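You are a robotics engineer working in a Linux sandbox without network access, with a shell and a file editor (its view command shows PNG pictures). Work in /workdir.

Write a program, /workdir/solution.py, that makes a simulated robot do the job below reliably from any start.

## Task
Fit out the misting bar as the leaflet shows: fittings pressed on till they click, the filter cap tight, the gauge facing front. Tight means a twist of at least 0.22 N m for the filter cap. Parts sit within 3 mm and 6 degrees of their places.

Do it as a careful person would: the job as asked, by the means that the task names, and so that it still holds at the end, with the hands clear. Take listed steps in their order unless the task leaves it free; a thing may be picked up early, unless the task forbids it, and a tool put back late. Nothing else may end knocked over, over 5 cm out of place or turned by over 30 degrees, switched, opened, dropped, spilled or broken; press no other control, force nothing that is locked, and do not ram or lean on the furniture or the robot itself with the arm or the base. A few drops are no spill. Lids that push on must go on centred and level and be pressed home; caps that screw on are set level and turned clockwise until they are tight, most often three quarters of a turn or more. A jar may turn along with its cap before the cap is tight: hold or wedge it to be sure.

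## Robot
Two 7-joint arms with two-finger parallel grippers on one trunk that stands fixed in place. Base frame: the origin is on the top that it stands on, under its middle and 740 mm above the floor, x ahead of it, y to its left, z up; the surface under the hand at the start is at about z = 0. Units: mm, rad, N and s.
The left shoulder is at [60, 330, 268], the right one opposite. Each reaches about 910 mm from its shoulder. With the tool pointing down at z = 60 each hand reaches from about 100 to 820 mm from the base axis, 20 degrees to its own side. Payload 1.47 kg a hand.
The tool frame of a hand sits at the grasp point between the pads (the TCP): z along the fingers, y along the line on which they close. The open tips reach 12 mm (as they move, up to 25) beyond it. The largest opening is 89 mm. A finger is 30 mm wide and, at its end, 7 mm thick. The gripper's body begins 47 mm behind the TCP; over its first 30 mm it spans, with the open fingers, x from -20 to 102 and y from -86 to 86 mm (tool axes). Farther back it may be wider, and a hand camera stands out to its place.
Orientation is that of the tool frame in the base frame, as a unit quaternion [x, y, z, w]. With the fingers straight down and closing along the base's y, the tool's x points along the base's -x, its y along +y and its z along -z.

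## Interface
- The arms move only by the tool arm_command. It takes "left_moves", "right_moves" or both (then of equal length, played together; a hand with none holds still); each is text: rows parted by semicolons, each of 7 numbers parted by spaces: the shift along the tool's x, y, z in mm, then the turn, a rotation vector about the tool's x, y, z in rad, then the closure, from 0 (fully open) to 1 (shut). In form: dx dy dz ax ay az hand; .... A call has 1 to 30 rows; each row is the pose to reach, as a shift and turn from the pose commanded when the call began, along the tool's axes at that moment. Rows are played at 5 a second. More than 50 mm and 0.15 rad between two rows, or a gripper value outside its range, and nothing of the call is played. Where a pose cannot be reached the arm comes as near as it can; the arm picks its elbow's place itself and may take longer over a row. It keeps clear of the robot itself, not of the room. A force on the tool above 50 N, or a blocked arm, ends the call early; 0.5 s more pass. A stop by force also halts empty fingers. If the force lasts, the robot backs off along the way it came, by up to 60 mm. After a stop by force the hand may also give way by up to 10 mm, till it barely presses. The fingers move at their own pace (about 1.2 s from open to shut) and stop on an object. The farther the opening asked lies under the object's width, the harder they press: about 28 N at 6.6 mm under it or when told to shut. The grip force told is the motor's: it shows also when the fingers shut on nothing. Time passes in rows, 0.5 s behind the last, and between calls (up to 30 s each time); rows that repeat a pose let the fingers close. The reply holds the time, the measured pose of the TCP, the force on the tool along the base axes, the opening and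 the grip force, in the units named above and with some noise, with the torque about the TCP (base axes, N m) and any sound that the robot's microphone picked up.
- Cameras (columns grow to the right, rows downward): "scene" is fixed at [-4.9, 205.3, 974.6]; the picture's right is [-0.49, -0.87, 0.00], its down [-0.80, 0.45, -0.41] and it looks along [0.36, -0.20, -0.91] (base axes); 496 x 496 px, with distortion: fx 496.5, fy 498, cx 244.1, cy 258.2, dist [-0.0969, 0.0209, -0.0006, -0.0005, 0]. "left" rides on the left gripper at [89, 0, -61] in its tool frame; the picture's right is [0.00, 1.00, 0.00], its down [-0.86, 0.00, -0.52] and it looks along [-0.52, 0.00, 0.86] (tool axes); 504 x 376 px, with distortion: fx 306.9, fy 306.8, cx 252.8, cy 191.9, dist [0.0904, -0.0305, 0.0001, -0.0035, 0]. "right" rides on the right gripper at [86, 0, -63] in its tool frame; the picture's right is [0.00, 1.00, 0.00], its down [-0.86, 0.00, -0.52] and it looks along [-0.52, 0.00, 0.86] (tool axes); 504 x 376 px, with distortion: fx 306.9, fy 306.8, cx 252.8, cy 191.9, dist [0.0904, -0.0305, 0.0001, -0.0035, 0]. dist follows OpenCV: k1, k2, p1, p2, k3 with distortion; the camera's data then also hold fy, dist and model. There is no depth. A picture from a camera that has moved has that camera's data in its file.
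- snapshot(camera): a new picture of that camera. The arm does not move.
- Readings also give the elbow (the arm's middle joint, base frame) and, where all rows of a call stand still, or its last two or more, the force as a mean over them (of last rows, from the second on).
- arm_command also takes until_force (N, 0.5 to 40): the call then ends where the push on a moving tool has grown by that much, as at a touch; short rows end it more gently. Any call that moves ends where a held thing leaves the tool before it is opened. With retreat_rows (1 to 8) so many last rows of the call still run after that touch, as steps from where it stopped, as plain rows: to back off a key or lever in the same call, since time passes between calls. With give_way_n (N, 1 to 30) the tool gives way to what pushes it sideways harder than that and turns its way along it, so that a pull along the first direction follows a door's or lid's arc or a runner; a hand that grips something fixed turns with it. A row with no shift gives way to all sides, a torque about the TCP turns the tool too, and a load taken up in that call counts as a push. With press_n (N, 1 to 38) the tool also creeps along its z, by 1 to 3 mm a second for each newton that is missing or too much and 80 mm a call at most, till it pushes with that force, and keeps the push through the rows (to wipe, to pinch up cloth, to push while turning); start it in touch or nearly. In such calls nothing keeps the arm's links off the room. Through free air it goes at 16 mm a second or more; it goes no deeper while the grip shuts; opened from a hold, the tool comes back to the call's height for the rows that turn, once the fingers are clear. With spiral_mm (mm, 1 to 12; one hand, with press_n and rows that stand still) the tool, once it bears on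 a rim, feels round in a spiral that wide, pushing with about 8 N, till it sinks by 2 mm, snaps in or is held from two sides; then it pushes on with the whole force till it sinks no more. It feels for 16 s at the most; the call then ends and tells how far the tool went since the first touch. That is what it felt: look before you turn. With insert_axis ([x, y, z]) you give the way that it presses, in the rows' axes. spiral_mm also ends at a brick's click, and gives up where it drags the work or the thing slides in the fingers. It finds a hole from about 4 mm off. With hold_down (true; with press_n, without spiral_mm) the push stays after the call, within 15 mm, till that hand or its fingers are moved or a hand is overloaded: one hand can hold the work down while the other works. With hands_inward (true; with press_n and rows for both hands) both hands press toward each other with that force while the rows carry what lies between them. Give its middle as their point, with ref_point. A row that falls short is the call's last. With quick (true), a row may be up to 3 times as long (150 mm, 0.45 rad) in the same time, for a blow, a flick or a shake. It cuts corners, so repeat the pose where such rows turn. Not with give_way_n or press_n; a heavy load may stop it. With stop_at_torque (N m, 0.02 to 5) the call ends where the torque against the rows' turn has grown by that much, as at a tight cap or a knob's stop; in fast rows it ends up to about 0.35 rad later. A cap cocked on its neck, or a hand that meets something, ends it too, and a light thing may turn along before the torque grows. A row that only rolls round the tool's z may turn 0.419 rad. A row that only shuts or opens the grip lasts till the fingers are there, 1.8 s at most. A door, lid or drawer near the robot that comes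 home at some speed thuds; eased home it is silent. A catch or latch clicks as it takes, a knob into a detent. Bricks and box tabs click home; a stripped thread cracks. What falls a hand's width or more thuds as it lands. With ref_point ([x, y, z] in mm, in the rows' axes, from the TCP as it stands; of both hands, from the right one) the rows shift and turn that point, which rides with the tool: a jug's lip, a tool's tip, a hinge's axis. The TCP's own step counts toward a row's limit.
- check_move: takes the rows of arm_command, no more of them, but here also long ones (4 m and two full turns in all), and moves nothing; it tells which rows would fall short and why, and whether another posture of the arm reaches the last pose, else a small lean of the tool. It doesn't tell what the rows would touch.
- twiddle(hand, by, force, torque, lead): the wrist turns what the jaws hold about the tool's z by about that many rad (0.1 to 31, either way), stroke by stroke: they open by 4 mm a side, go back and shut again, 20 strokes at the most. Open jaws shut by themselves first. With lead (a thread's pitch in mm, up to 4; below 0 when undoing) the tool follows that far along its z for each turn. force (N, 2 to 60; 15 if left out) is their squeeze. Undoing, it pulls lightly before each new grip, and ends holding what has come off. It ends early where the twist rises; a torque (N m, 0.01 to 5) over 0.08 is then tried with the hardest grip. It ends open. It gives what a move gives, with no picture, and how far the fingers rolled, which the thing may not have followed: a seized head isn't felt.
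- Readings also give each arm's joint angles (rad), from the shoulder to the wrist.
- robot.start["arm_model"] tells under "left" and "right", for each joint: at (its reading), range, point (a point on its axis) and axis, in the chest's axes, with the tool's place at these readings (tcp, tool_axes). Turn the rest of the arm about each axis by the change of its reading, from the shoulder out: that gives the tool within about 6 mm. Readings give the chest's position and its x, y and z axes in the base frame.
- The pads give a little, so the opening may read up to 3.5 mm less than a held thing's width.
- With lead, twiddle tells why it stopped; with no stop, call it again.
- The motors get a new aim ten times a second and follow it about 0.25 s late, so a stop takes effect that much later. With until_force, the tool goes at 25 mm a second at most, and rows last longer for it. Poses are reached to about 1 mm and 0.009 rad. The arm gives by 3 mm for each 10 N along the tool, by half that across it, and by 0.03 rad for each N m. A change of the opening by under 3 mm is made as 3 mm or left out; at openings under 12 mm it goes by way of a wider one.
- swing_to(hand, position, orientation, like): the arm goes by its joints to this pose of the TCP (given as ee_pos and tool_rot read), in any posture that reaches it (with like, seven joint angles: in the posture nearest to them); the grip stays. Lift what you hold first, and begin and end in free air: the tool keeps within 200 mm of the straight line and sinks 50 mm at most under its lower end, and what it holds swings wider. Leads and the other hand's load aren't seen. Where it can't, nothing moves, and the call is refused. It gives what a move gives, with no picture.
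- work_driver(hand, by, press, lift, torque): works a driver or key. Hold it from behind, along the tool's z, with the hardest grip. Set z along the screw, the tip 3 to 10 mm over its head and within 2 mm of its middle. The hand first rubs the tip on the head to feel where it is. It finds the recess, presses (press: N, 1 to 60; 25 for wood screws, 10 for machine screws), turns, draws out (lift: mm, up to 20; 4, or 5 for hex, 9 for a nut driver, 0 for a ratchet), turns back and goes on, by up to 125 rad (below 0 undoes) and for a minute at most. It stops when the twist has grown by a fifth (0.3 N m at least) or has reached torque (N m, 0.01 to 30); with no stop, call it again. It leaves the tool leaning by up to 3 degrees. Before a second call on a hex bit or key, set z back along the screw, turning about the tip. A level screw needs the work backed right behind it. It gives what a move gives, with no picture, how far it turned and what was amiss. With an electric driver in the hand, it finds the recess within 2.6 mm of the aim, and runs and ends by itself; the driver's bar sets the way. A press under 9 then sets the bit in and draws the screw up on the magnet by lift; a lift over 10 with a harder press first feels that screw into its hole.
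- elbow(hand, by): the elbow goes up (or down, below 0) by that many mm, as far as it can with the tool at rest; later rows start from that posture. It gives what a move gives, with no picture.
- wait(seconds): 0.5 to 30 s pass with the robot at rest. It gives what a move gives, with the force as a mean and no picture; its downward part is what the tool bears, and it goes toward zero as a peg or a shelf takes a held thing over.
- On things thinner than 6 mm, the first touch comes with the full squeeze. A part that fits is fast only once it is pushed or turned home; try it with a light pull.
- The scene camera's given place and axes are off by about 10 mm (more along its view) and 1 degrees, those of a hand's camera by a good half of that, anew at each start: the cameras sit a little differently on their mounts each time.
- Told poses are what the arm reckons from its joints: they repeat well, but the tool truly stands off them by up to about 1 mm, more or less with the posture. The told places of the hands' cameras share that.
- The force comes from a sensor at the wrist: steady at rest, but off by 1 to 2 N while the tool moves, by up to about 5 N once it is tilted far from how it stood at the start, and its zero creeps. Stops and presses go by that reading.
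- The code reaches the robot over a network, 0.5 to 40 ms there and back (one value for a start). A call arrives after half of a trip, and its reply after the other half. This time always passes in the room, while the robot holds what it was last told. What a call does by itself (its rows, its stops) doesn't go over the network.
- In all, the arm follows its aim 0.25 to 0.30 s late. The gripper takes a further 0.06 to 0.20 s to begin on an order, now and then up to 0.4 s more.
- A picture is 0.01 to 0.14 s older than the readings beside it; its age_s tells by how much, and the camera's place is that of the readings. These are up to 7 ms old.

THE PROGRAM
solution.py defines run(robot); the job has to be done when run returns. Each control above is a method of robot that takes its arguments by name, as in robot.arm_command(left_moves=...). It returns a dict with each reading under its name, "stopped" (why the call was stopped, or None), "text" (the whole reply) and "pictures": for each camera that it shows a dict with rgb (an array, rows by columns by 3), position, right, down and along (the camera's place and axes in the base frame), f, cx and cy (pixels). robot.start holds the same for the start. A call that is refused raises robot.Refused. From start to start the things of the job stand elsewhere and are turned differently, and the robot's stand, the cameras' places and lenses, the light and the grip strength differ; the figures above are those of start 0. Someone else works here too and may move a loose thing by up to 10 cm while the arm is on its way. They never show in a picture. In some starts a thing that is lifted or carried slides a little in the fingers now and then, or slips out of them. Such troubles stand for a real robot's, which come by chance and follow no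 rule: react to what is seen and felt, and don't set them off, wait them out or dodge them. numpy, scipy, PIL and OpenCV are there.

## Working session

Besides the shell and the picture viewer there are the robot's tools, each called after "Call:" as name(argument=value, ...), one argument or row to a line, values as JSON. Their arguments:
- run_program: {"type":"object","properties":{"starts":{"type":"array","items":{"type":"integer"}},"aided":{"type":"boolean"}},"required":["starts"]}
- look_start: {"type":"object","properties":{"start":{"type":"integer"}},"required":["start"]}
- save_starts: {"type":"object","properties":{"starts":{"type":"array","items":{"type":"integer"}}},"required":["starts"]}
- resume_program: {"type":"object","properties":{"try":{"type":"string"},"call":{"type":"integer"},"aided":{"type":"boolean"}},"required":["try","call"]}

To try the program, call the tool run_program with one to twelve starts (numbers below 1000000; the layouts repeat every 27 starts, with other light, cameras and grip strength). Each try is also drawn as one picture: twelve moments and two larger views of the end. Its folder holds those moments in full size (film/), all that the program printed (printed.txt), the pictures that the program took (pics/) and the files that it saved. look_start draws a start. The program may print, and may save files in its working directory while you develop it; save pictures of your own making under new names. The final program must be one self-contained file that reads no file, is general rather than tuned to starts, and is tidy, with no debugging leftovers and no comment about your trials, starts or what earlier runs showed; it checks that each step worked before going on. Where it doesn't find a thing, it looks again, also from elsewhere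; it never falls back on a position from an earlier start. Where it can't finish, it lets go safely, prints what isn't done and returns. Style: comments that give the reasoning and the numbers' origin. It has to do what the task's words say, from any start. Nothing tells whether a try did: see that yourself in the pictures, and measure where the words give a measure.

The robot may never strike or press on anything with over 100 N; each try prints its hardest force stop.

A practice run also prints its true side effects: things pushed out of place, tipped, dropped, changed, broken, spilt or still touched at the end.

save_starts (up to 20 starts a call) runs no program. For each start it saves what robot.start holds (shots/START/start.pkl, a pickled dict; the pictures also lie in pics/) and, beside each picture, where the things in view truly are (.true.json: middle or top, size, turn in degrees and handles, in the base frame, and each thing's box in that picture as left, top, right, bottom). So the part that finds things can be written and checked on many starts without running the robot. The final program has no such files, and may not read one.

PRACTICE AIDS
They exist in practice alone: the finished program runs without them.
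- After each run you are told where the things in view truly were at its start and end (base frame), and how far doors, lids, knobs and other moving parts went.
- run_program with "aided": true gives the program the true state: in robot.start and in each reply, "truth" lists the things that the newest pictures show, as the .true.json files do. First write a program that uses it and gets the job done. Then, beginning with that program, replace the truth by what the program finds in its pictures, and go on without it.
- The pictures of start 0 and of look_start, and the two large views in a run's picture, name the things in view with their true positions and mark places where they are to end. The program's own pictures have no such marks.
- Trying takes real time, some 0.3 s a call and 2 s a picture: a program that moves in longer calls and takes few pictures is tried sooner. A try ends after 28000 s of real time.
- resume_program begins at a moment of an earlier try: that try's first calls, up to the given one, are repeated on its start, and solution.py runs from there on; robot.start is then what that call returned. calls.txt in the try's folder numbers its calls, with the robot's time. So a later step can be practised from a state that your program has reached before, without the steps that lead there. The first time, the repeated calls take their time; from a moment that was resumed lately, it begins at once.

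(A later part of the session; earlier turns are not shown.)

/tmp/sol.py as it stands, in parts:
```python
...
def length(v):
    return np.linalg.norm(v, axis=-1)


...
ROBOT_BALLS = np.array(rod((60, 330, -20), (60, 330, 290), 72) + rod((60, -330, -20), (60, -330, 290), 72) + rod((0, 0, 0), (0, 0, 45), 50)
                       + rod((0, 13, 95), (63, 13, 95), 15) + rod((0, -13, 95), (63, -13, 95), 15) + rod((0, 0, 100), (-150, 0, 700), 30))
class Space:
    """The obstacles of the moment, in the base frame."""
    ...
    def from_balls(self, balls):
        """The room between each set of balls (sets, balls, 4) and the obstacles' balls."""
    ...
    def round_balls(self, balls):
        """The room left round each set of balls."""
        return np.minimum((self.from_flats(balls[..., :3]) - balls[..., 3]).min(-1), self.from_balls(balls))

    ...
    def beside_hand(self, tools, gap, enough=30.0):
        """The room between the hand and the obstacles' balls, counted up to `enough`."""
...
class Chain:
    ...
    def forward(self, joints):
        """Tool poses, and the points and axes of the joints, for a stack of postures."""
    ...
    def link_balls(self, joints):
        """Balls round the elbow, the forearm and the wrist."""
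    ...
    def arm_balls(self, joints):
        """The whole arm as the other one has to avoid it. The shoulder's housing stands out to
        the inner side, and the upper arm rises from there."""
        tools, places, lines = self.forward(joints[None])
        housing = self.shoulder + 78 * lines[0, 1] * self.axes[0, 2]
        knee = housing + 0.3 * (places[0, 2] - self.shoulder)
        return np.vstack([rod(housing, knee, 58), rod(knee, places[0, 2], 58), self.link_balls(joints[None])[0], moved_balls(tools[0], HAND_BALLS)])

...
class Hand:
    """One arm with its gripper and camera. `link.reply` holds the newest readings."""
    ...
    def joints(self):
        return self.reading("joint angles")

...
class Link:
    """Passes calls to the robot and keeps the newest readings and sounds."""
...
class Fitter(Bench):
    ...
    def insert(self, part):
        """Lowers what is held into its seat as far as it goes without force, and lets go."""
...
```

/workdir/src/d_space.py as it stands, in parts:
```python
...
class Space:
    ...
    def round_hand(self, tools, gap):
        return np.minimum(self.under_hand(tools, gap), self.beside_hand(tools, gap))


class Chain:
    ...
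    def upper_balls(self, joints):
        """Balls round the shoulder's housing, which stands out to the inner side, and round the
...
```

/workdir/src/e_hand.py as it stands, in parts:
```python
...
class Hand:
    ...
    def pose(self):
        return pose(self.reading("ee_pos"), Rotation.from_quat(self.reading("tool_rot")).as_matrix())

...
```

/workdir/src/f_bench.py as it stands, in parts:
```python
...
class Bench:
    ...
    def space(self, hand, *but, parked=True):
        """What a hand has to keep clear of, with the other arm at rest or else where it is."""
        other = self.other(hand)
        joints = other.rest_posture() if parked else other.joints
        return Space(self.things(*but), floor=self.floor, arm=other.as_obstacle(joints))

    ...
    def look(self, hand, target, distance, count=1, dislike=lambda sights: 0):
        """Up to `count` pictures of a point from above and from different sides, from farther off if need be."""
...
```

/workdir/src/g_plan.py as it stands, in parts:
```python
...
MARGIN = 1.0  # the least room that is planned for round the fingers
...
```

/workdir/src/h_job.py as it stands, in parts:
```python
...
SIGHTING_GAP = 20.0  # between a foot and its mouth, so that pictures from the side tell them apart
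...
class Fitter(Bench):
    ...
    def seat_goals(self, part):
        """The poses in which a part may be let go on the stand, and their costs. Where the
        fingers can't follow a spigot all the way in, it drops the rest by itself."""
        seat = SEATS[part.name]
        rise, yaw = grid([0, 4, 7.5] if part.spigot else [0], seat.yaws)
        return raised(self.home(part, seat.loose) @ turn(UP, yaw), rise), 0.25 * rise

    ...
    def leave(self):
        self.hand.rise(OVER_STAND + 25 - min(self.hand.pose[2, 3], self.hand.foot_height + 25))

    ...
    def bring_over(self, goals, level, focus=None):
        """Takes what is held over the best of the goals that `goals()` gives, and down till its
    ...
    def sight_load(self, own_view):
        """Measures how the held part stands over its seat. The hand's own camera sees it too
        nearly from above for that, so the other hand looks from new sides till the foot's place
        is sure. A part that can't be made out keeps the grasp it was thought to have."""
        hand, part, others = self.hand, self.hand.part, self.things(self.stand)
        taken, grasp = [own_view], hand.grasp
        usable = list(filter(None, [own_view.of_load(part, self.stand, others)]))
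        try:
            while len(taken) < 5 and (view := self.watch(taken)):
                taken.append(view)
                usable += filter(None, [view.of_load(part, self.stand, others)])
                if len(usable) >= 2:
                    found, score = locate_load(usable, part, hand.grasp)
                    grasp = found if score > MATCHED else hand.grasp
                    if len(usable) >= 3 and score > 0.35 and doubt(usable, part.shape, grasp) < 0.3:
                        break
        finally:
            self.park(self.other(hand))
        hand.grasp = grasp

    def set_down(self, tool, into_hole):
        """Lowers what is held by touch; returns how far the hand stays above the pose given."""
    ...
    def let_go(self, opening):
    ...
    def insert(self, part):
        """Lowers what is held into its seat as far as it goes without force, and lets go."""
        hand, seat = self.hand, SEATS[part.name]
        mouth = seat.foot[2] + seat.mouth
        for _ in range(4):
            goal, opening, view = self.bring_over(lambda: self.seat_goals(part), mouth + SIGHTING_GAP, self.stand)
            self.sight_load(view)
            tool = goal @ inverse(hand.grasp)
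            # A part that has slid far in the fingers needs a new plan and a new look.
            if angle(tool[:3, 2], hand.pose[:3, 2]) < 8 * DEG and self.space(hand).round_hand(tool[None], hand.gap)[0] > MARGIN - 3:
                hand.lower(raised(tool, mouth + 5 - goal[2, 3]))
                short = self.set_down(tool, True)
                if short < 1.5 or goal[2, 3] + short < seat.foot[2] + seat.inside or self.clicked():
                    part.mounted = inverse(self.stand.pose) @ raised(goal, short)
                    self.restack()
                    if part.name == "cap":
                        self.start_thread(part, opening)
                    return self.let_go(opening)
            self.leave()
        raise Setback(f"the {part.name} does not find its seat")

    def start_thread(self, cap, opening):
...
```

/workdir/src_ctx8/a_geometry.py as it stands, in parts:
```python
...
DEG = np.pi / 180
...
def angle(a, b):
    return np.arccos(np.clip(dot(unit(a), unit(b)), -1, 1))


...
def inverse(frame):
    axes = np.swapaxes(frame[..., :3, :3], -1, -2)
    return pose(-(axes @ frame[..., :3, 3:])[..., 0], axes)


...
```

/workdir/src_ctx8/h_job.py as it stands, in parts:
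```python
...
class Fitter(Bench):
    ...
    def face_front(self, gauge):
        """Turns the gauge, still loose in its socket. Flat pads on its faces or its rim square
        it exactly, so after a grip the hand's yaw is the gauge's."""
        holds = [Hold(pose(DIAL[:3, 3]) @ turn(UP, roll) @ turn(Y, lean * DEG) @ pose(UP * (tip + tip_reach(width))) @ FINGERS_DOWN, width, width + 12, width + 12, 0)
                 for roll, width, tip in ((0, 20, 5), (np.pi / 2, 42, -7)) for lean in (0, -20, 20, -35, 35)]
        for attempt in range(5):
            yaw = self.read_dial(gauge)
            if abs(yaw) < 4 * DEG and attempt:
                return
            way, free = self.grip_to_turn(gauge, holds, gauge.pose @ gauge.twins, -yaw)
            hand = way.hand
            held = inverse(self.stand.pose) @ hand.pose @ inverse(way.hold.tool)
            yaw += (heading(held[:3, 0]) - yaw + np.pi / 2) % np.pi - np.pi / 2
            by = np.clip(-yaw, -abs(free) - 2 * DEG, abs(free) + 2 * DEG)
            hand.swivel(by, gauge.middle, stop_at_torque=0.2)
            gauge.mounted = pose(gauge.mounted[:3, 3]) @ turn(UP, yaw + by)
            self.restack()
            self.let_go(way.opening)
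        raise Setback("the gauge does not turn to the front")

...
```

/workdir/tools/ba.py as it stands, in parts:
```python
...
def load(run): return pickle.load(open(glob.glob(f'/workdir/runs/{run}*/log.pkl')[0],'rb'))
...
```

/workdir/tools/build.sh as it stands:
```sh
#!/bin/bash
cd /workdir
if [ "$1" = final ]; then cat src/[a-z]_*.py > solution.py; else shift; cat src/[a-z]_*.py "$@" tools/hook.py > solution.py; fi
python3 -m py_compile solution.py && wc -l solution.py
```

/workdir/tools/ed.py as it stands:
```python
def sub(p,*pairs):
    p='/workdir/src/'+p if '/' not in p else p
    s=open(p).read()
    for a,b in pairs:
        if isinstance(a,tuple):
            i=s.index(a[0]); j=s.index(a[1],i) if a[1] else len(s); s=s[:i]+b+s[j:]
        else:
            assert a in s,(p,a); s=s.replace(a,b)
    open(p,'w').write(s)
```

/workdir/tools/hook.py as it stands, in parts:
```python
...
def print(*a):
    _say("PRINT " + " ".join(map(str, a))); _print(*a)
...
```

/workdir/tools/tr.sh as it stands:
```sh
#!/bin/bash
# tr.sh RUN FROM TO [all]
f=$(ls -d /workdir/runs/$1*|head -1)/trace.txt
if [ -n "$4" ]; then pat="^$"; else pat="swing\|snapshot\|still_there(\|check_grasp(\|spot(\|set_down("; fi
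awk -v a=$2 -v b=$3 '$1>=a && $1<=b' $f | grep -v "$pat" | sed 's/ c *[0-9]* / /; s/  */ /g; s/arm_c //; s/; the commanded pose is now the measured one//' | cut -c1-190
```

```bash
cd /workdir; cat > /tmp/t2.py <<'EOF'
import cv2,json,numpy as np
ims=[]
for n,name in((16,'pressure gauge'),(20,'green mist nozzle')):
    im=cv2.imread(f'shots/{n}/pics/000_scene.png'); T=json.load(open(f'shots/{n}/pics/000_scene.true.json'))
    T=T.get('things',T) if isinstance(T,dict) else T
    t=[x for x in T if x['name']==name]
    print(t)
    ims.append(cv2.resize(im,None,fx=1.6,fy=1.6,interpolation=cv2.INTER_CUBIC))
cv2.imwrite('view/a.png',np.hstack(ims))
EOF
python3 /tmp/t2.py; ls runs | tr '\n' ' '; ls runs/016*start16* 
```

```text
[{'name': 'pressure gauge', 'centre': [431.0, -425.0, 19.0], 'size': [42.0, 20.0, 72.0], 'yaw': -18.0, 'tilt': 90, 'foot_top_z': [9.0, 29.0]}]
[{'name': 'green mist nozzle', 'centre': [443.0, 305.0, 9.0], 'size': [19.0, 19.0, 32.0], 'yaw': 79.0, 'tilt': 91, 'foot_top_z': [-1.0, 19.0]}]
002_start1 004_start0 005_start0 006_start0 007_start0 008_start0 009_start0 010_start0 011_start0 012_start0 013_start0 014_start1 014_start19 015_start1 015_start19 016_start10 016_start12 016_start13 016_start16 016_start20 016_start22 016_start24 016_start3 016_start6 016_start7 016_start8 016_start9 017_start0 018_start0 019_start0 020_start0 021_start0 022_start0 023_start0 024_start0 024_start1 024_start12 024_start13 024_start24 024_start3 024_start6 024_start9 025_start0 025_start12 025_start13 025_start3 026_start3 027_start3 028_start3 029_start0 030_start0 calls.txt
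corr.pkl
film.png
found.pkl
label.pkl
log.pkl
printed.txt
solution.py
truth.pkl
```

View /workdir/view/a.png

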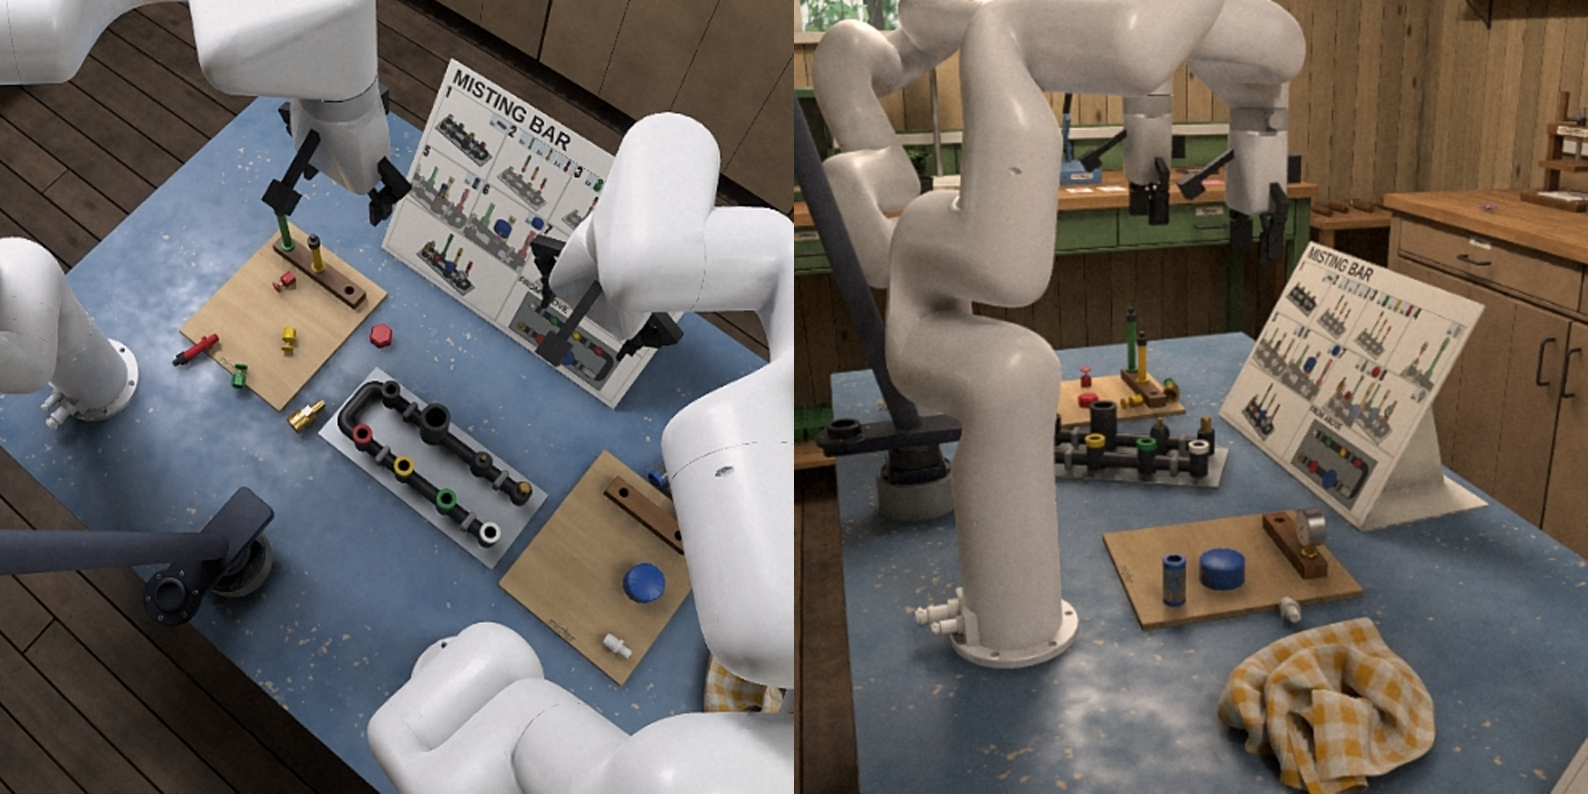

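```bash
cd /workdir; cat > /tmp/e2.py <<'EOF'
exec(open('tools/ed.py').read())
sub('h_job.py',
('''        is sure. A part that can't be made out keeps the grasp it was thought to have."""''',
 '''        is sure. Returns False if it can't be made out; it then keeps the grasp it was thought to have."""'''),
('''        hand.grasp = grasp

''','''        seen, hand.grasp = grasp is not hand.grasp, grasp
        return seen

'''),
('''        for _ in range(4):
            goal, opening, view = self.bring_over(lambda: self.seat_goals(part), mouth + SIGHTING_GAP, self.stand)
            self.sight_load(view)
            tool = goal @ inverse(hand.grasp)
            # A part that has slid far in the fingers needs a new plan and a new look.
            if angle(tool[:3, 2], hand.pose[:3, 2]) < 8 * DEG and self.space(hand).round_hand(tool[None], hand.gap)[0] > MARGIN - 3:
''','''        for attempt in range(5):
            goal, opening, view = self.bring_over(lambda: self.seat_goals(part), mouth + SIGHTING_GAP, self.stand)
            seen = self.sight_load(view)
            tool = goal @ inverse(hand.grasp)
            if not seen:  # another side is tried before it goes by touch alone
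                hand.mishaps.append(hand.aim)
            # A part that has slid far in the fingers needs a new plan and a new look.
            as_planned = angle(tool[:3, 2], hand.pose[:3, 2]) < 8 * DEG and self.space(hand).round_hand(tool[None], hand.gap)[0] > MARGIN - 3
            if as_planned and (seen or attempt > 0):
'''),
('''                    return self.let_go(opening)
            self.leave()
''','''                    return self.let_go(opening)
                hand.mishaps.append(hand.aim)
            self.leave()
'''),
)
EOF
python3 /tmp/e2.py; tools/build.sh dev
```

```text
2498 solution.py
```

Call:
run_program(
  starts=[0,3,12,13],
  aided=true,
)

```text
start 0: the program ran to its end; ended at 1483 s after 773 calls; force stops 0; side effects: none; picture: runs/031_start0/film.png
truly, at the start (base frame, mm): misting bar stand middle [277.0, -33.0, 37.0], turned 179.0 degrees; filter screen middle [267.0, -199.0, 34.0], turned 42.0 degrees; red riser pipe middle [332.0, 173.0, 14.0], turned -149.0 degrees; red mist nozzle middle [323.0, 242.0, 18.0], turned -90.0 degrees; yellow riser pipe middle [390.0, 290.0, 61.0], turned -90.0 degrees; yellow mist nozzle middle [467.0, 238.0, 9.0], turned 13.0 degrees; green riser pipe middle [390.0, 350.0, 74.0], turned -90.0 degrees; green mist nozzle middle [317.0, 316.0, 18.0], turned 132.0 degrees; filter cap middle [300.0, -348.0, 22.0], turned -96.0 degrees; pressure gauge middle [379.0, -357.0, 47.0], turned -96.0 degrees; end stopper middle [224.0, -357.0, 20.0], turned -29.0 degrees; tap grip middle [415.0, 152.0, 8.0], turned -116.0 degrees; hose coupling middle [173.0, 258.0, 13.0], turned -177.0 degrees; leaflet middle [568.0, -20.0, 133.0], turned -85.0 degrees; ware board middle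 [310.0, 290.0, 13.0], turned -90.0 degrees
truly, at the end (base frame, mm): misting bar stand middle [276.0, -30.0, 37.0], turned 179.0 degrees; red riser pipe middle [186.0, -64.0, 75.0], turned 147.0 degrees; red mist nozzle middle [186.0, -64.0, 119.0], turned 96.0 degrees; yellow riser pipe middle [256.0, -66.0, 88.0], turned 9.0 degrees; yellow mist nozzle middle [256.0, -66.0, 144.0], turned -84.0 degrees; green riser pipe middle [326.0, -67.0, 100.0], turned -170.0 degrees; green mist nozzle middle [326.0, -67.0, 169.0], turned -39.0 degrees; filter cap middle [252.0, 6.0, 76.0], turned -169.0 degrees; pressure gauge middle [177.0, 8.0, 73.0], turned 179.0 degrees; end stopper middle [396.0, -69.0, 56.0], turned 82.0 degrees; tap grip middle [332.0, 5.0, 55.0], turned -125.0 degrees; hose coupling middle [397.0, 3.0, 71.0], turned -42.0 degrees
cap: no longer in place: gauge
The misting bar is fitted out.

start 3: the program ran to its end; ended at 1577 s after 849 calls; force stops 0; side effects: none; picture: runs/031_start3/film.png
truly, at the start (base frame, mm): misting bar stand middle [270.0, 61.0, 37.0], turned 168.0 degrees; filter screen middle [391.0, -179.0, 25.0], turned 47.0 degrees; red riser pipe middle [457.0, 203.0, 10.0], turned -29.0 degrees; red mist nozzle middle [322.0, 239.0, 18.0], turned 131.0 degrees; yellow riser pipe middle [390.0, 290.0, 61.0], turned -90.0 degrees; yellow mist nozzle middle [228.0, 328.0, 18.0], turned 120.0 degrees; green riser pipe middle [390.0, 350.0, 74.0], turned -90.0 degrees; green mist nozzle middle [301.0, 326.0, 18.0], turned 126.0 degrees; pressure gauge middle [441.0, -324.0, 13.0], turned -148.0 degrees; end stopper middle [228.0, -379.0, 20.0], turned 113.0 degrees; tap grip middle [224.0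, 200.0, 17.0], turned -177.0 degrees; hose coupling middle [166.0, 338.0, 13.0], turned 158.0 degrees; leaflet middle [570.0, -7.0, 133.0], turned -94.0 degrees; ware board middle [310.0, 290.0, 13.0], turned -90.0 degrees
truly, at the end (base frame, mm): misting bar stand middle [270.0, 63.0, 37.0], turned 168.0 degrees; red riser pipe middle [174.0, 46.0, 75.0], turned 136.0 degrees; red mist nozzle middle [174.0, 46.0, 119.0], turned -168.0 degrees; yellow riser pipe middle [243.0, 32.0, 88.0], turned 50.0 degrees; yellow mist nozzle middle [243.0, 32.0, 145.0], turned 45.0 degrees; green riser pipe middle [311.0, 17.0, 100.0], turned 174.0 degrees; green mist nozzle middle [311.0, 17.0, 170.0], turned -48.0 degrees; filter cap middle [253.0, 103.0, 76.0], turned 3.0 degrees; pressure gauge middle [179.0, 119.0, 73.0], turned 169.0 degrees; end stopper middle [379.0, 2.0, 56.0], turned -98.0 degrees; tap grip middle [331.0, 86.0, 55.0], turned 163.0 degrees; hose coupling middle [394.0, 73.0, 71.0], turned 1.0 degrees
yellow riser: no longer in place: red nozzle
The misting bar is fitted out.

start 12: the program ran to its end; ended at 1652 s after 874 calls; force stops 0; side effects: none; picture: runs/031_start12/film.png
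truly, at the start (base frame, mm): misting bar stand middle [271.0, -19.0, 37.0], turned -87.0 degrees; filter screen middle [223.0, -426.0, 11.0], turned -5.0 degrees; red riser pipe middle [263.0, 282.0, 19.0], turned 52.0 degrees; red mist nozzle middle [193.0, 277.0, 16.0], turned -173.0 degrees; yellow riser pipe middle [390.0, 290.0, 61.0], turned -90.0 degrees; yellow mist nozzle middle [198.0, 158.0, 9.0], turned -86.0 degrees; green riser pipe middle [390.0, 350.0, 74.0], turned -90.0 degrees; green mist nozzle middle [442.0, 312.0, 13.0], turned -59.0 degrees; filter cap middle [305.0, -338.0, 22.0], turned -91.0 degrees; pressure gauge middle [424.0, -355.0, 20.0], turned 143.0 degrees; end stopper middle [203.0, -201.0, 20.0], turned 130.0 degrees; tap grip middle [200.0, 227.0, 17.0], turned -173.0 degrees; hose coupling middle [382.0, 184.0, 19.0], turned -58.0 degrees; ware board middle [310.0, 290.0, 13.0], turned -90.0 degrees; leaflet middle [564.0, 7.0, 133.0], turned -85.0 degrees; ware board middle [305.0, -293.0, 13.0], turned -91.0 degrees
truly, at the end (base frame, mm): misting bar stand middle [270.0, -19.0, 37.0], turned -87.0 degrees; red riser pipe middle [310.0, -107.0, 75.0], turned 162.0 degrees; red mist nozzle middle [310.0, -107.0, 119.0], turned 39.0 degrees; yellow riser pipe middle [307.0, -37.0, 88.0], turned -172.0 degrees; yellow mist nozzle middle [306.0, -37.0, 145.0], turned -68.0 degrees; green riser pipe middle [303.0, 33.0, 100.0], turned 0.0 degrees; green mist nozzle middle [303.0, 33.0, 170.0], turned -31.0 degrees; filter cap middle [235.0, -46.0, 76.0], turned 22.0 degrees; pressure gauge middle [239.0, -120.0, 73.0], turned -87.0 degrees; end stopper middle [299.0, 103.0, 56.0], turned 60.0 degrees; tap grip middle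 [231.0, 34.0, 55.0], turned 151.0 degrees; hose coupling middle [227.0, 99.0, 71.0], turned 73.0 degrees
yellow riser: no longer in place: coupling
screen: the screen slipped out
The misting bar is fitted out.

start 13: the program ran to its end; ended at 1718 s after 904 calls; force stops 0; side effects: none; picture: runs/031_start13/film.png
truly, at the start (base frame, mm): misting bar stand middle [259.0, -73.0, 37.0], turned 5.0 degrees; filter screen middle [436.0, -193.0, 11.0], turned 161.0 degrees; red riser pipe middle [185.0, 160.0, 10.0], turned 99.0 degrees; red mist nozzle middle [441.0, 317.0, 14.0], turned -1.0 degrees; yellow riser pipe middle [390.0, 290.0, 61.0], turned -90.0 degrees; yellow mist nozzle middle [268.0, 297.0, 18.0], turned 117.0 degrees; green riser pipe middle [390.0, 350.0, 74.0], turned -90.0 degrees; green mist nozzle middle [407.0, 162.0, 9.0], turned 4.0 degrees; filter cap middle [294.0, -349.0, 22.0], turned 144.0 degrees; pressure gauge middle [378.0, -380.0, 19.0], turned 100.0 degrees; end stopper middle [333.0, -282.0, 20.0], turned 99.0 degrees; tap grip middle [185.0, 287.0, 15.0], turned 42.0 degrees; leaflet middle [569.0, -16.0, 133.0], turned -85.0 degrees; ware board middle [310.0, 290.0, 13.0], turned -90.0 degrees
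truly, at the end (base frame, mm): misting bar stand middle [259.0, -72.0, 37.0], turned 5.0 degrees; red riser pipe middle [346.0, -29.0, 75.0], turned -81.0 degrees; red mist nozzle middle [346.0, -29.0, 120.0], turned 43.0 degrees; yellow riser pipe middle [276.0, -35.0, 88.0], turned -166.0 degrees; yellow mist nozzle middle [276.0, -35.0, 144.0], turned -20.0 degrees; green riser pipe middle [206.0, -41.0, 100.0], turned -6.0 degrees; green mist nozzle middle [206.0, -41.0, 169.0], turned 14.0 degrees; filter cap middle [287.0, -106.0, 76.0], turned -26.0 degrees; pressure gauge middle [362.0, -100.0, 73.0], turned 5.0 degrees; end stopper middle [137.0, -47.0, 56.0], turned -150.0 degrees; tap grip middle [208.0, -113.0, 55.0], turned 123.0 degrees; hose coupling middle [143.0, -118.0, 71.0], turned 69.0 degrees
tap: the tap slipped out
The misting bar is fitted out.
```

```bash
cd /workdir; ls runs/031_start0; grep -h "PRINT\|refused\|STOP" runs/031_start*/trace.txt | grep -v "push on the tool\|until_force\|touch" | cut -c1-220 | head -40; du -sh runs/031_start0; df -h /workdir | tail -1
```

```text
calls.txt
film
film.png
log.pkl
pics
printed.txt
solution.py
states.pkl
trace.txt
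 484 t 947.3 c  113   PRINT cap: no longer in place: gauge
 595 t1156.0 c  118     . arm_c r n18 {'stop_at_torque': 0.25} p[252.0 5.9 91.9] f[-1.1 1.0 0.0] tz-0.24 g48.4 STOP stopped in row 15 (right hand): the torque grew by the amount asked; the commanded pose is now the measu
 618 t1201.8 c  120         !! swing_to refused: it found no way there; nothing moved
 773 t1483.1 c  136 PRINT The misting bar is fitted out.
 160 t 295.3 c   52   PRINT yellow riser: no longer in place: coupling
 503 t 959.4 c  119       . arm_c l n4  p[229.4 -399.0 63.0] f[0.2 -0.6 -0.1] tz-0.04 g0.0 STOP stopped in row 4 (left hand): the held thing left the tool; the commanded pose is now the measured one
 503 t 959.4 c  119   PRINT screen: the screen slipped out
 664 t1260.0 c  141     . arm_c l n15 {'stop_at_torque': 0.25} p[236.4 -46.0 92.7] f[0.4 5.0 4.9] tz0.06 g48.1 STOP stopped in row 9 (left hand): the torque grew by the amount asked; the commanded pose is now the measure
 698 t1323.0 c  143         !! swing_to refused: it found no way there; nothing moved
 700 t1325.8 c  143         !! swing_to refused: it found no way there; nothing moved
 702 t1327.2 c  143         !! swing_to refused: it found no way there; nothing moved
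 704 t1329.9 c  143         !! swing_to refused: it found no way there; nothing moved
 874 t1652.3 c  162 PRINT The misting bar is fitted out.
 451 t 867.2 c  113         !! swing_to refused: it found no way there; nothing moved
 453 t 868.4 c  113         !! swing_to refused: it found no way there; nothing moved
 454 t 868.4 c  113         !! swing_to refused: it found no way there; nothing moved
 458 t 876.2 c  113         !! swing_to refused: it found no way there; nothing moved
 459 t 876.2 c  114         !! swing_to refused: it found no way there; nothing moved
 460 t 876.2 c  114         !! swing_to refused: it found no way there; nothing moved
 461 t 876.2 c  114         !! swing_to refused: it found no way there; nothing moved
 462 t 876.2 c  114         !! swing_to refused: it found no way there; nothing moved
 463 t 876.2 c  115         !! swing_to refused: it found no way there; nothing moved
 464 t 876.2 c  115         !! swing_to refused: it found no way there; nothing moved
 465 t 876.2 c  115         !! swing_to refused: it found no way there; nothing moved
 466 t 876.2 c  115         !! swing_to refused: it found no way there; nothing moved
 467 t 876.2 c  115         !! swing_to refused: it found no way there; nothing moved
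 468 t 876.2 c  115         !! swing_to refused: it found no way there; nothing moved
 470 t 879.6 c  115         !! swing_to refused: it found no way there; nothing moved
 548 t1038.7 c  126         !! swing_to refused: it found no way there; nothing moved
 550 t1040.0 c  126         !! swing_to refused: it found no way there; nothing moved
 552 t1041.7 c  126         !! swing_to refused: it found no way there; nothing moved
 554 t1043.5 c  126         !! swing_to refused: it found no way there; nothing moved
 557 t1045.6 c  126         !! swing_to refused: it found no way there; nothing moved
 624 t1162.7 c  127     . arm_c l n18 {'stop_at_torque': 0.25} p[287.6 -107.1 91.6] f[1.4 0.1 1.0] tz-0.21 g48.0 STOP stopped in row 13 (left hand): the torque grew by the amount asked; the commanded pose is now the meas
 652 t1230.7 c  140         !! swing_to refused: it found no way there; nothing moved
 774 t1480.8 c  162       . arm_c l n5  p[365.2 85.0 72.1] f[-0.3 0.1 0.2] tz-0.02 g0.0 STOP stopped in row 1 (left hand): the held thing left the tool; the commanded pose is now the measured one
 774 t1480.8 c  162   PRINT tap: the tap slipped out
 904 t1717.6 c  174 PRINT The misting bar is fitted out.
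 148 t 275.0 c   50   PRINT yellow riser: no longer in place: red nozzle
 273 t 497.9 c   66         !! swing_to refused: it found no way there; nothing moved
44M	runs/031_start0
/dev/vda        252G  2.3G   79G   3% /
```

View /workdir/runs/031_start12/film.png

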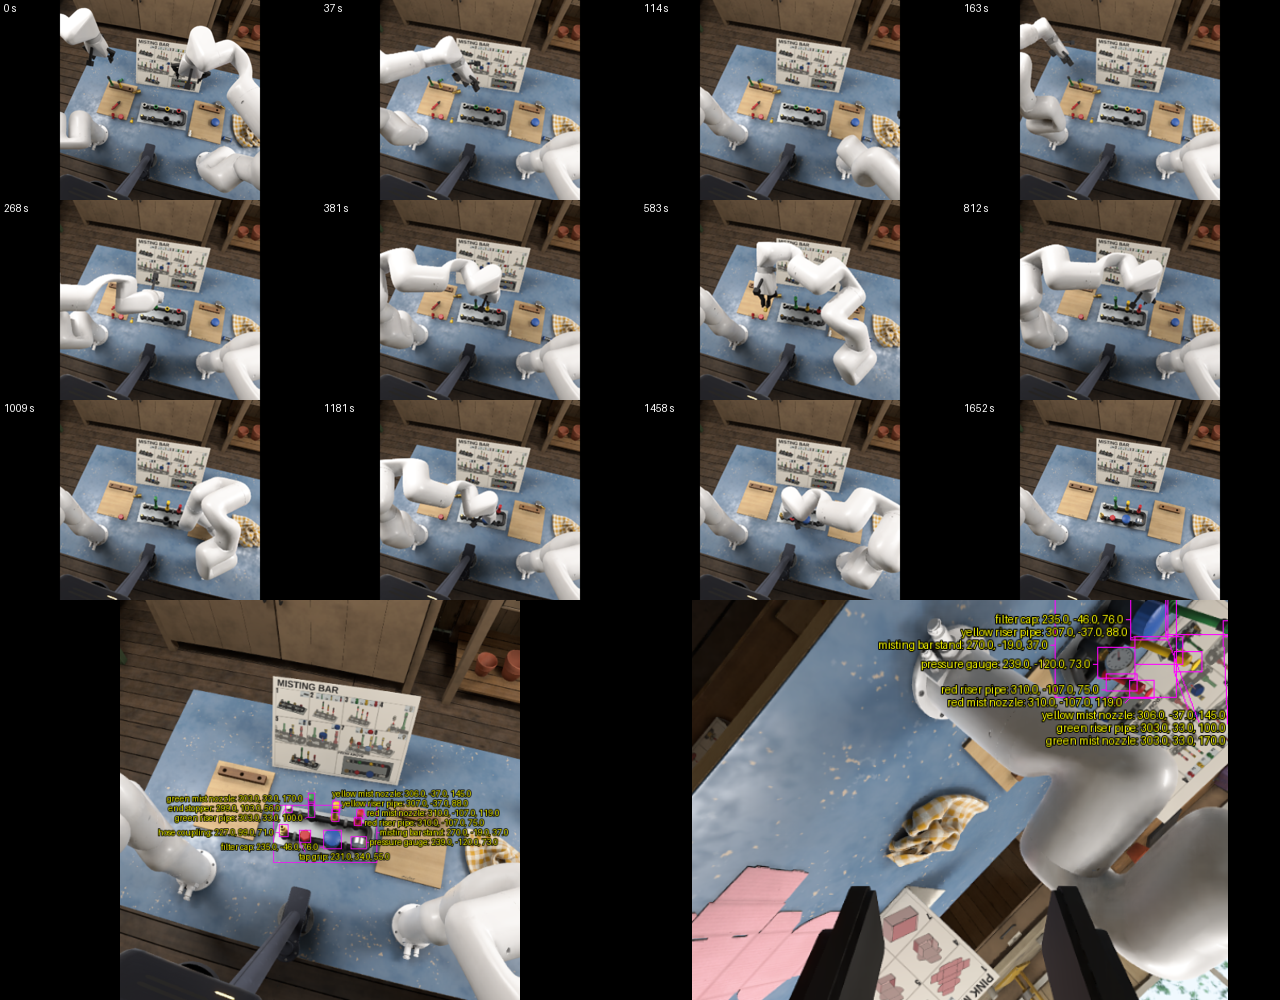

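```bash
cd /workdir; cat tools/refusals.py; tools/tr.sh 031_start13 438 478 all | cut -c1-170
```

```text
import sys,pickle,re,glob,collections; sys.path.insert(0,'/tmp')
from sol import *
class R: pass
rows=[]
for run in sys.argv[1:]:
  for d in glob.glob(f'/workdir/runs/{run}*'):
    s,log=pickle.load(open(d+'/log.pkl','rb'))
    r=R(); r.start=s; link=Link(r); H={k:Hand(k,link) for k in ('left','right')}
    for i,(n,k,rep) in enumerate(log):
        if n=='swing_to':
            h=H[k['hand']]; o=H['left' if k['hand']=='right' else 'right']
            goal=np.array(k['like']); js=np.linspace(h.joints,goal,15)
            sp=Space([],o.chain.arm_balls(o.joints),-1e4)
            tools=h.chain.forward(js)[0]
            hand=sp.beside_hand(tools,h.gap,200); links=sp.round_balls(h.chain.link_balls(js))
            up=np.array([sp.from_balls(h.chain.arm_balls(j)[None,:8])[0] for j in js])
            own=[]
            for j,t in zip(js,tools):
                b=h.chain.arm_balls(j); nb=len(b)-9-len(HAND_BALLS)
                own.append(Space([],b[:nb],-1e4).beside_hand(t[None],h.gap,200)[0])
            own=np.array(own)
            col=Space([],ROBOT_BALLS,-1e4).beside_hand(tools,h.gap,200)
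            rows.append((isinstance(rep,str) and rep[:25],d[-10:],i,k['hand'][0],hand.min(),hand[-1],links.min(),links[-1],up.min(),own.min(),own[-1],col.min(),goal.round(1)))
        if not isinstance(rep,str) and 'left_ee_pos' in rep: link.reply=rep
ok=np.array([r[4:12] for r in rows if not r[0]])
print('accepted',len(ok)); print('hand min/end links min/end upper own min/end col'); print(np.percentile(ok,[0,0.3,1,3,10],axis=0).round())
last=None
for r in rows:
    if r[0] and (last is None or (r[-1]!=last).any()): print(r[:4],np.round(r[4:12]),r[-1]); last=r[-1]
 438 t 838.4 . l n4 p[312.4 104.2 59.7] f[0.4 1.0 2.0] tz0.08 g16.0
 439 t 840.0 . l n5 p[312.1 103.8 240.7] f[0.4 0.7 2.1] tz0.06 g16.0
 439 t 840.0 insert(stopper)
 439 t 840.0 bring_over(., 72.30, stand)
 440 t 843.7 . swing l n1 p[144.4 -69.6 252.0] f[1.6 -0.1 -0.5] tz0.16 g16.0 q[1.3 0.5 0.0 1.4 0.1 2.0 0.1]
 441 t 843.7 . snapshot #98 left
 441 t 843.7 still_there(., stand, 1.00)
 441 t 843.7 still_there -> True err[-0.2 -0.6] yaw-0.4 at[259 -73 93]
 442 t 849.9 . l n6 {'until_force': 6.0} p[144.3 -69.5 113.8] f[1.6 -0.5 -0.5] tz0.14 g16.0
 443 t 849.9 . snapshot #99 left
 443 t 849.9 still_there(., stand, 1.00)
 443 t 849.9 still_there -> True err[1.1 -0.9] yaw-0.6 at[260 -73 93]
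 443 t 849.9 bring_over -> (@[137.7 -46.3 39.2],33.60,.)
 443 t 849.9 sight_load(.)
 443 t 849.9 sight_load -> False err[1.1 0.3 0.5] tilt 0.2/2
 444 t 854.0 . l n4 p[144.5 -69.1 251.9] f[1.6 -0.4 -0.6] tz0.15 g16.0
 444 t 854.0 bring_over(., 72.30, stand)
 445 t 856.1 . swing l n1 p[84.0 18.2 421.1] f[0.0 0.0 0.1] tz0.00 g16.0 q[1.4 -0.5 0.0 1.9 0.0 1.7 -0.2]
 446 t 857.7 . swing l n1 p[122.4 -64.6 251.6] f[1.0 -0.4 -1.1] tz0.11 g16.0 q[1.2 0.3 0.5 1.7 -0.5 1.9 -0.5]
 447 t 857.7 . snapshot #100 left
 447 t 857.7 still_there(., stand, 1.00)
 447 t 857.7 still_there -> True err[-0.2 -1.0] yaw-0.2 at[259 -73 93]
 448 t 864.0 . l n6 {'until_force': 6.0} p[120.4 -65.6 113.7] f[0.8 -0.5 -1.1] tz0.10 g16.0
 449 t 864.0 . snapshot #101 left
 449 t 864.0 still_there(., stand, 1.00)
 449 t 864.0 still_there -> True err[1.4 -0.4] yaw-0.3 at[260 -72 93]
 449 t 864.0 bring_over -> (@[137.8 -46.4 39.2],33.60,.)
 449 t 864.0 sight_load(.)
 450 t 867.2 . swing r n1 p[318.4 -562.9 264.6] f[0.5 0.4 -1.4] tz0.15 g0.0 q[-0.9 0.3 0.2 1.7 -0.0 2.0 -0.9]
 451 t 867.2 !! swing_to refused: it found no way there; nothing moved
 452 t 868.4 . swing r n1 p[307.4 -562.4 344.1] f[0.0 0.4 -0.8] tz0.06 g0.0 q[-0.9 -0.1 0.2 1.8 -0.0 1.9 -0.9]
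 453 t 868.4 !! swing_to refused: it found no way there; nothing moved
 454 t 868.4 !! swing_to refused: it found no way there; nothing moved
 455 t 871.2 . swing r n1 p[-222.9 -461.7 422.0] f[0.5 0.0 -1.1] tz0.01 g0.0 q[-2.6 -0.5 -0.1 1.9 -0.0 1.7 -0.7]
 456 t 873.7 . swing r n1 p[9.1 -677.9 368.9] f[0.3 0.2 -1.1] tz0.04 g0.0 q[-1.8 -0.2 0.1 1.8 -0.0 1.8 -0.8]
 457 t 876.2 . swing r n1 p[343.5 -584.5 305.3] f[0.3 -0.2 -1.2] tz0.05 g0.0 q[-0.9 0.1 0.2 1.7 -0.0 1.8 -0.9]
 458 t 876.2 !! swing_to refused: it found no way there; nothing moved
 459 t 876.2 !! swing_to refused: it found no way there; nothing moved
 460 t 876.2 !! swing_to refused: it found no way there; nothing moved
 461 t 876.2 !! swing_to refused: it found no way there; nothing moved
 462 t 876.2 !! swing_to refused: it found no way there; nothing moved
 463 t 876.2 !! swing_to refused: it found no way there; nothing moved
 464 t 876.2 !! swing_to refused: it found no way there; nothing moved
 465 t 876.2 !! swing_to refused: it found no way there; nothing moved
 466 t 876.2 !! swing_to refused: it found no way there; nothing moved
 467 t 876.2 !! swing_to refused: it found no way there; nothing moved
 468 t 876.2 !! swing_to refused: it found no way there; nothing moved
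 469 t 879.6 . swing r n1 p[61.7 -543.7 346.2] f[0.3 0.4 -1.1] tz0.13 g0.0 q[-1.3 -0.2 -0.0 2.0 -0.2 2.2 -0.5]
 470 t 879.6 !! swing_to refused: it found no way there; nothing moved
 471 t 882.3 . swing r n1 p[-186.0 -444.3 342.8] f[0.4 0.3 -1.0] tz0.00 g0.0 q[-2.6 -0.1 -0.1 1.9 -0.0 2.1 -0.5]
 471 t 882.3 sight_load -> False err[1.1 -0.2 0.3] tilt 0.0/2
 472 t 883.5 . l n1 {'until_force': 6.0} p[122.8 -65.6 98.9] f[0.8 -0.4 -1.0] tz0.10 g16.0
 472 t 883.5 set_down(@[122.3 -64.8 81.1], True)
 473 t 885.3 . l n10 {'until_force': 4} p[122.5 -65.5 92.2] f[0.8 -0.4 -1.1] tz0.09 g16.0 STOP stopped in row 6 (left hand): the force on the tool changed by as much as w
 474 t 886.0 . l n1 p[122.1 -64.8 90.1] f[0.7 -0.6 -1.0] tz0.10 g16.0
 475 t 886.8 . l n1 p[122.5 -64.9 87.5] f[0.6 -0.3 -1.1] tz0.06 g16.0
 476 t 887.6 . l n1 p[122.5 -65.0 85.0] f[0.7 -0.4 -1.1] tz0.08 g16.0
 477 t 888.3 . l n1 p[122.0 -65.1 82.5] f[0.9 -0.2 -1.3] tz0.08 g16.0
 478 t 889.1 . l n1 p[122.0 -65.3 80.6] f[0.5 -0.1 0.8] tz0.08 g16.0
 478 t 889.1 set_down -> -0.48
 478 t 889.1 let_go(33.60)
```

```bash
cd /workdir; cat src/[a-z]_*.py > /tmp/sol.py; cat > tools/refusals.py <<'EOF'
import sys,pickle,re,glob,collections; sys.path.insert(0,'/tmp')
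from sol import *
np.set_printoptions(linewidth=200,suppress=True)
class R: pass
rows=[]
for run in sys.argv[1:]:
  for d in sorted(glob.glob(f'/workdir/runs/{run}*')):
    s,log=pickle.load(open(d+'/log.pkl','rb'))
    r=R(); r.start=s; link=Link(r); H={k:Hand(k,link) for k in ('left','right')}
    for i,(n,k,rep) in enumerate(log):
        if n=='swing_to':
            h=H[k['hand']]; o=H['left' if k['hand']=='right' else 'right']
            goal=np.array(k['like']); js=np.linspace(h.joints,goal,15)
            sp=Space([],o.chain.arm_balls(o.joints),-1e4)
            tools=h.chain.forward(js)[0]
            hand=sp.beside_hand(tools,h.gap,200); links=sp.round_balls(h.chain.link_balls(js)); U=h.chain.upper_balls(js)
            up=sp.from_balls(U)
            own=np.array([Space([],u,-1e4).beside_hand(t[None],h.gap,200)[0] for u,t in zip(U,tools)])
            rb=Space([],ROBOT_BALLS,-1e4); col=rb.beside_hand(tools,h.gap,200); lc=rb.from_balls(h.chain.link_balls(js))
            rows.append((isinstance(rep,str) and rep[:12],d[-10:],i+1,k['hand'][0],hand.min(),links.min(),up.min(),own.min(),col.min(),lc.min(),length(tools[:,:3,3]-tools[0,:3,3]).max(),h.joints.round(1),goal.round(1),tools[-1,:3,3].round()))
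        if not isinstance(rep,str) and 'left_ee_pos' in rep: link.reply=rep
ok=np.array([r[4:11] for r in rows if not r[0]])
print('accepted',len(ok)); print('hand links upper own col linkcol dist'); print(np.percentile(ok,[0,0.3,1,3,10],axis=0).round())
last=None
for r in rows:
    if r[0] and (last is None or (r[-1]!=last).any()): print(*r[1:4],np.round(r[4:11]),*r[-3:]); last=r[-1]
EOF
python3 tools/refusals.py 031
```

```text
accepted 1042
hand links upper own col linkcol dist
[[  1.  24.   1.   9. -38.   3.   2.]
 [  8.  26.  16.  12.  17.   6.  11.]
 [ 38.  35.  29.  51.  23.  15.  21.]
 [ 42.  47.  63.  74.  30.  36.  41.]
 [ 52.  94. 104. 123.  54.  63.  84.]]
031_start0 618 r [ 90. 181. 482. 200.  34.  88. 355.] [ 1.8  0.2 -0.4  2.2  2.5  0.3 -2.7] [ 0.5 -0.   0.   2.1  0.6  1.1  1.3] [408. -16. 241.]
31_start12 698 r [126.  85. 378. 194.  64.  62. 168.] [ 1.2  0.6 -0.   1.2 -0.4  1.6  2.4] [ 1.3 -0.4  0.   2.7 -1.9  0.4 -1. ] [212.  84. 235.]
31_start13 451 r [200. 182. -35. 200. 200. 130. 346.] [-0.9  0.3  0.2  1.7 -0.   2.  -0.9] [-0.1  0.4  0.3  1.6 -0.1  2.  -1. ] [ 426. -238.  219.]
31_start13 453 r [200. 163. -37. 200. 200. 128. 355.] [-0.9 -0.1  0.2  1.8 -0.   1.9 -0.9] [-0.   0.3  0.3  1.7 -0.   1.9 -1. ] [ 430. -240.  261.]
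31_start13 454 r [200. 105. -10. 200. 200. 128.  83.] [-0.9 -0.1  0.2  1.8 -0.   1.9 -0.9] [-0.8 -0.5  0.   2.   0.   1.7 -0.9] [ 282. -550.  422.]
31_start13 458 r [200. 176. -33. 200. 200. 128. 373.] [-0.9  0.1  0.2  1.7 -0.   1.8 -0.9] [-0.1  0.3  0.4  1.6 -0.   1.9 -1. ] [ 445. -232.  239.]
31_start13 460 r [ 88. 147. -53. 200. 200. 119. 482.] [-0.9  0.1  0.2  1.7 -0.   1.8 -0.9] [ 0.3 -0.1  0.   2.3  0.6  1.6 -0.3] [ 290. -117.  203.]
31_start13 461 r [200. 147. -31. 200. 200. 128. 227.] [-0.9  0.1  0.2  1.7 -0.   1.8 -0.9] [-0.3 -0.2  0.1  2.   0.1  1.7 -0.6] [ 393. -365.  330.]
31_start13 462 r [200. 107. -15. 200. 200. 128. 135.] [-0.9  0.1  0.2  1.7 -0.   1.8 -0.9] [-0.7 -0.5  0.   2.   0.   1.7 -0.9] [ 295. -535.  422.]
31_start13 463 r [200. 143.  -3. 200. 200. 128. 334.] [-0.9  0.1  0.2  1.7 -0.   1.8 -0.9] [-0.6 -0.2  0.3  1.7 -0.   0.9 -0.8] [ 587. -488.  513.]
31_start13 464 r [200. 176. -34. 200. 200. 128. 373.] [-0.9  0.1  0.2  1.7 -0.   1.8 -0.9] [-0.1  0.3  0.4  1.6 -0.1  1.9 -1.2] [ 445. -232.  238.]
31_start13 465 r [200. 107. -15. 200. 200. 128. 135.] [-0.9  0.1  0.2  1.7 -0.   1.8 -0.9] [-0.7 -0.5  0.   2.   0.   1.7 -0.9] [ 295. -535.  422.]
31_start13 466 r [ 89. 146. -53. 200. 200. 120. 486.] [-0.9  0.1  0.2  1.7 -0.   1.8 -0.9] [ 0.3 -0.1  0.   2.3  0.6  1.6 -0.6] [ 288. -112.  208.]
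31_start13 467 r [200. 147. -31. 200. 200. 128. 230.] [-0.9  0.1  0.2  1.7 -0.   1.8 -0.9] [-0.3 -0.2  0.1  2.   0.1  1.7 -0.8] [ 394. -362.  331.]
31_start13 468 r [200. 107. -15. 200. 200. 128. 135.] [-0.9  0.1  0.2  1.7 -0.   1.8 -0.9] [-0.7 -0.5  0.   2.   0.   1.7 -0.9] [ 295. -535.  422.]
31_start13 470 r [200. 147. -37. 174. 120. 128. 402.] [-1.3 -0.2 -0.   2.  -0.2  2.2 -0.5] [-0.1 -0.  -0.   2.  -0.2  1.6 -0.6] [ 422. -394.  250.]
31_start13 548 r [ 41.  86.  69. -22.  24.  57. 129.] [-0.6 -0.5  0.1  2.2  0.4  1.8  1.7] [-1.2 -0.9  0.5  2.7  0.9  2.   1.8] [ 265. -271.  240.]
31_start13 652 r [  4.  35. 326. 200.  21.  68. 263.] [1.2 0.9 0.1 0.8 0.4 1.5 1.5] [ 1.1  0.   0.   2.   0.   1.1 -1.2] [260. 100. 235.]
031_start3 273 r [ 48.  94. 329. 146.  42.  48. 359.] [ 1.6 -0.4  0.1  2.2 -0.4  1.5 -0.3] [ 1.8 -1.2  0.1  2.   0.2  2.1 -0.2] [ -24. -285.  490.]
031_start3 451 r [200. 154. 126. 197. 168. 128. 237.] [-2.6 -0.1 -0.1  1.8 -0.   2.1 -0.5] [-2.8 -0.9  0.   1.8  0.1  1.8 -0.5] [-119. -432.  570.]
```

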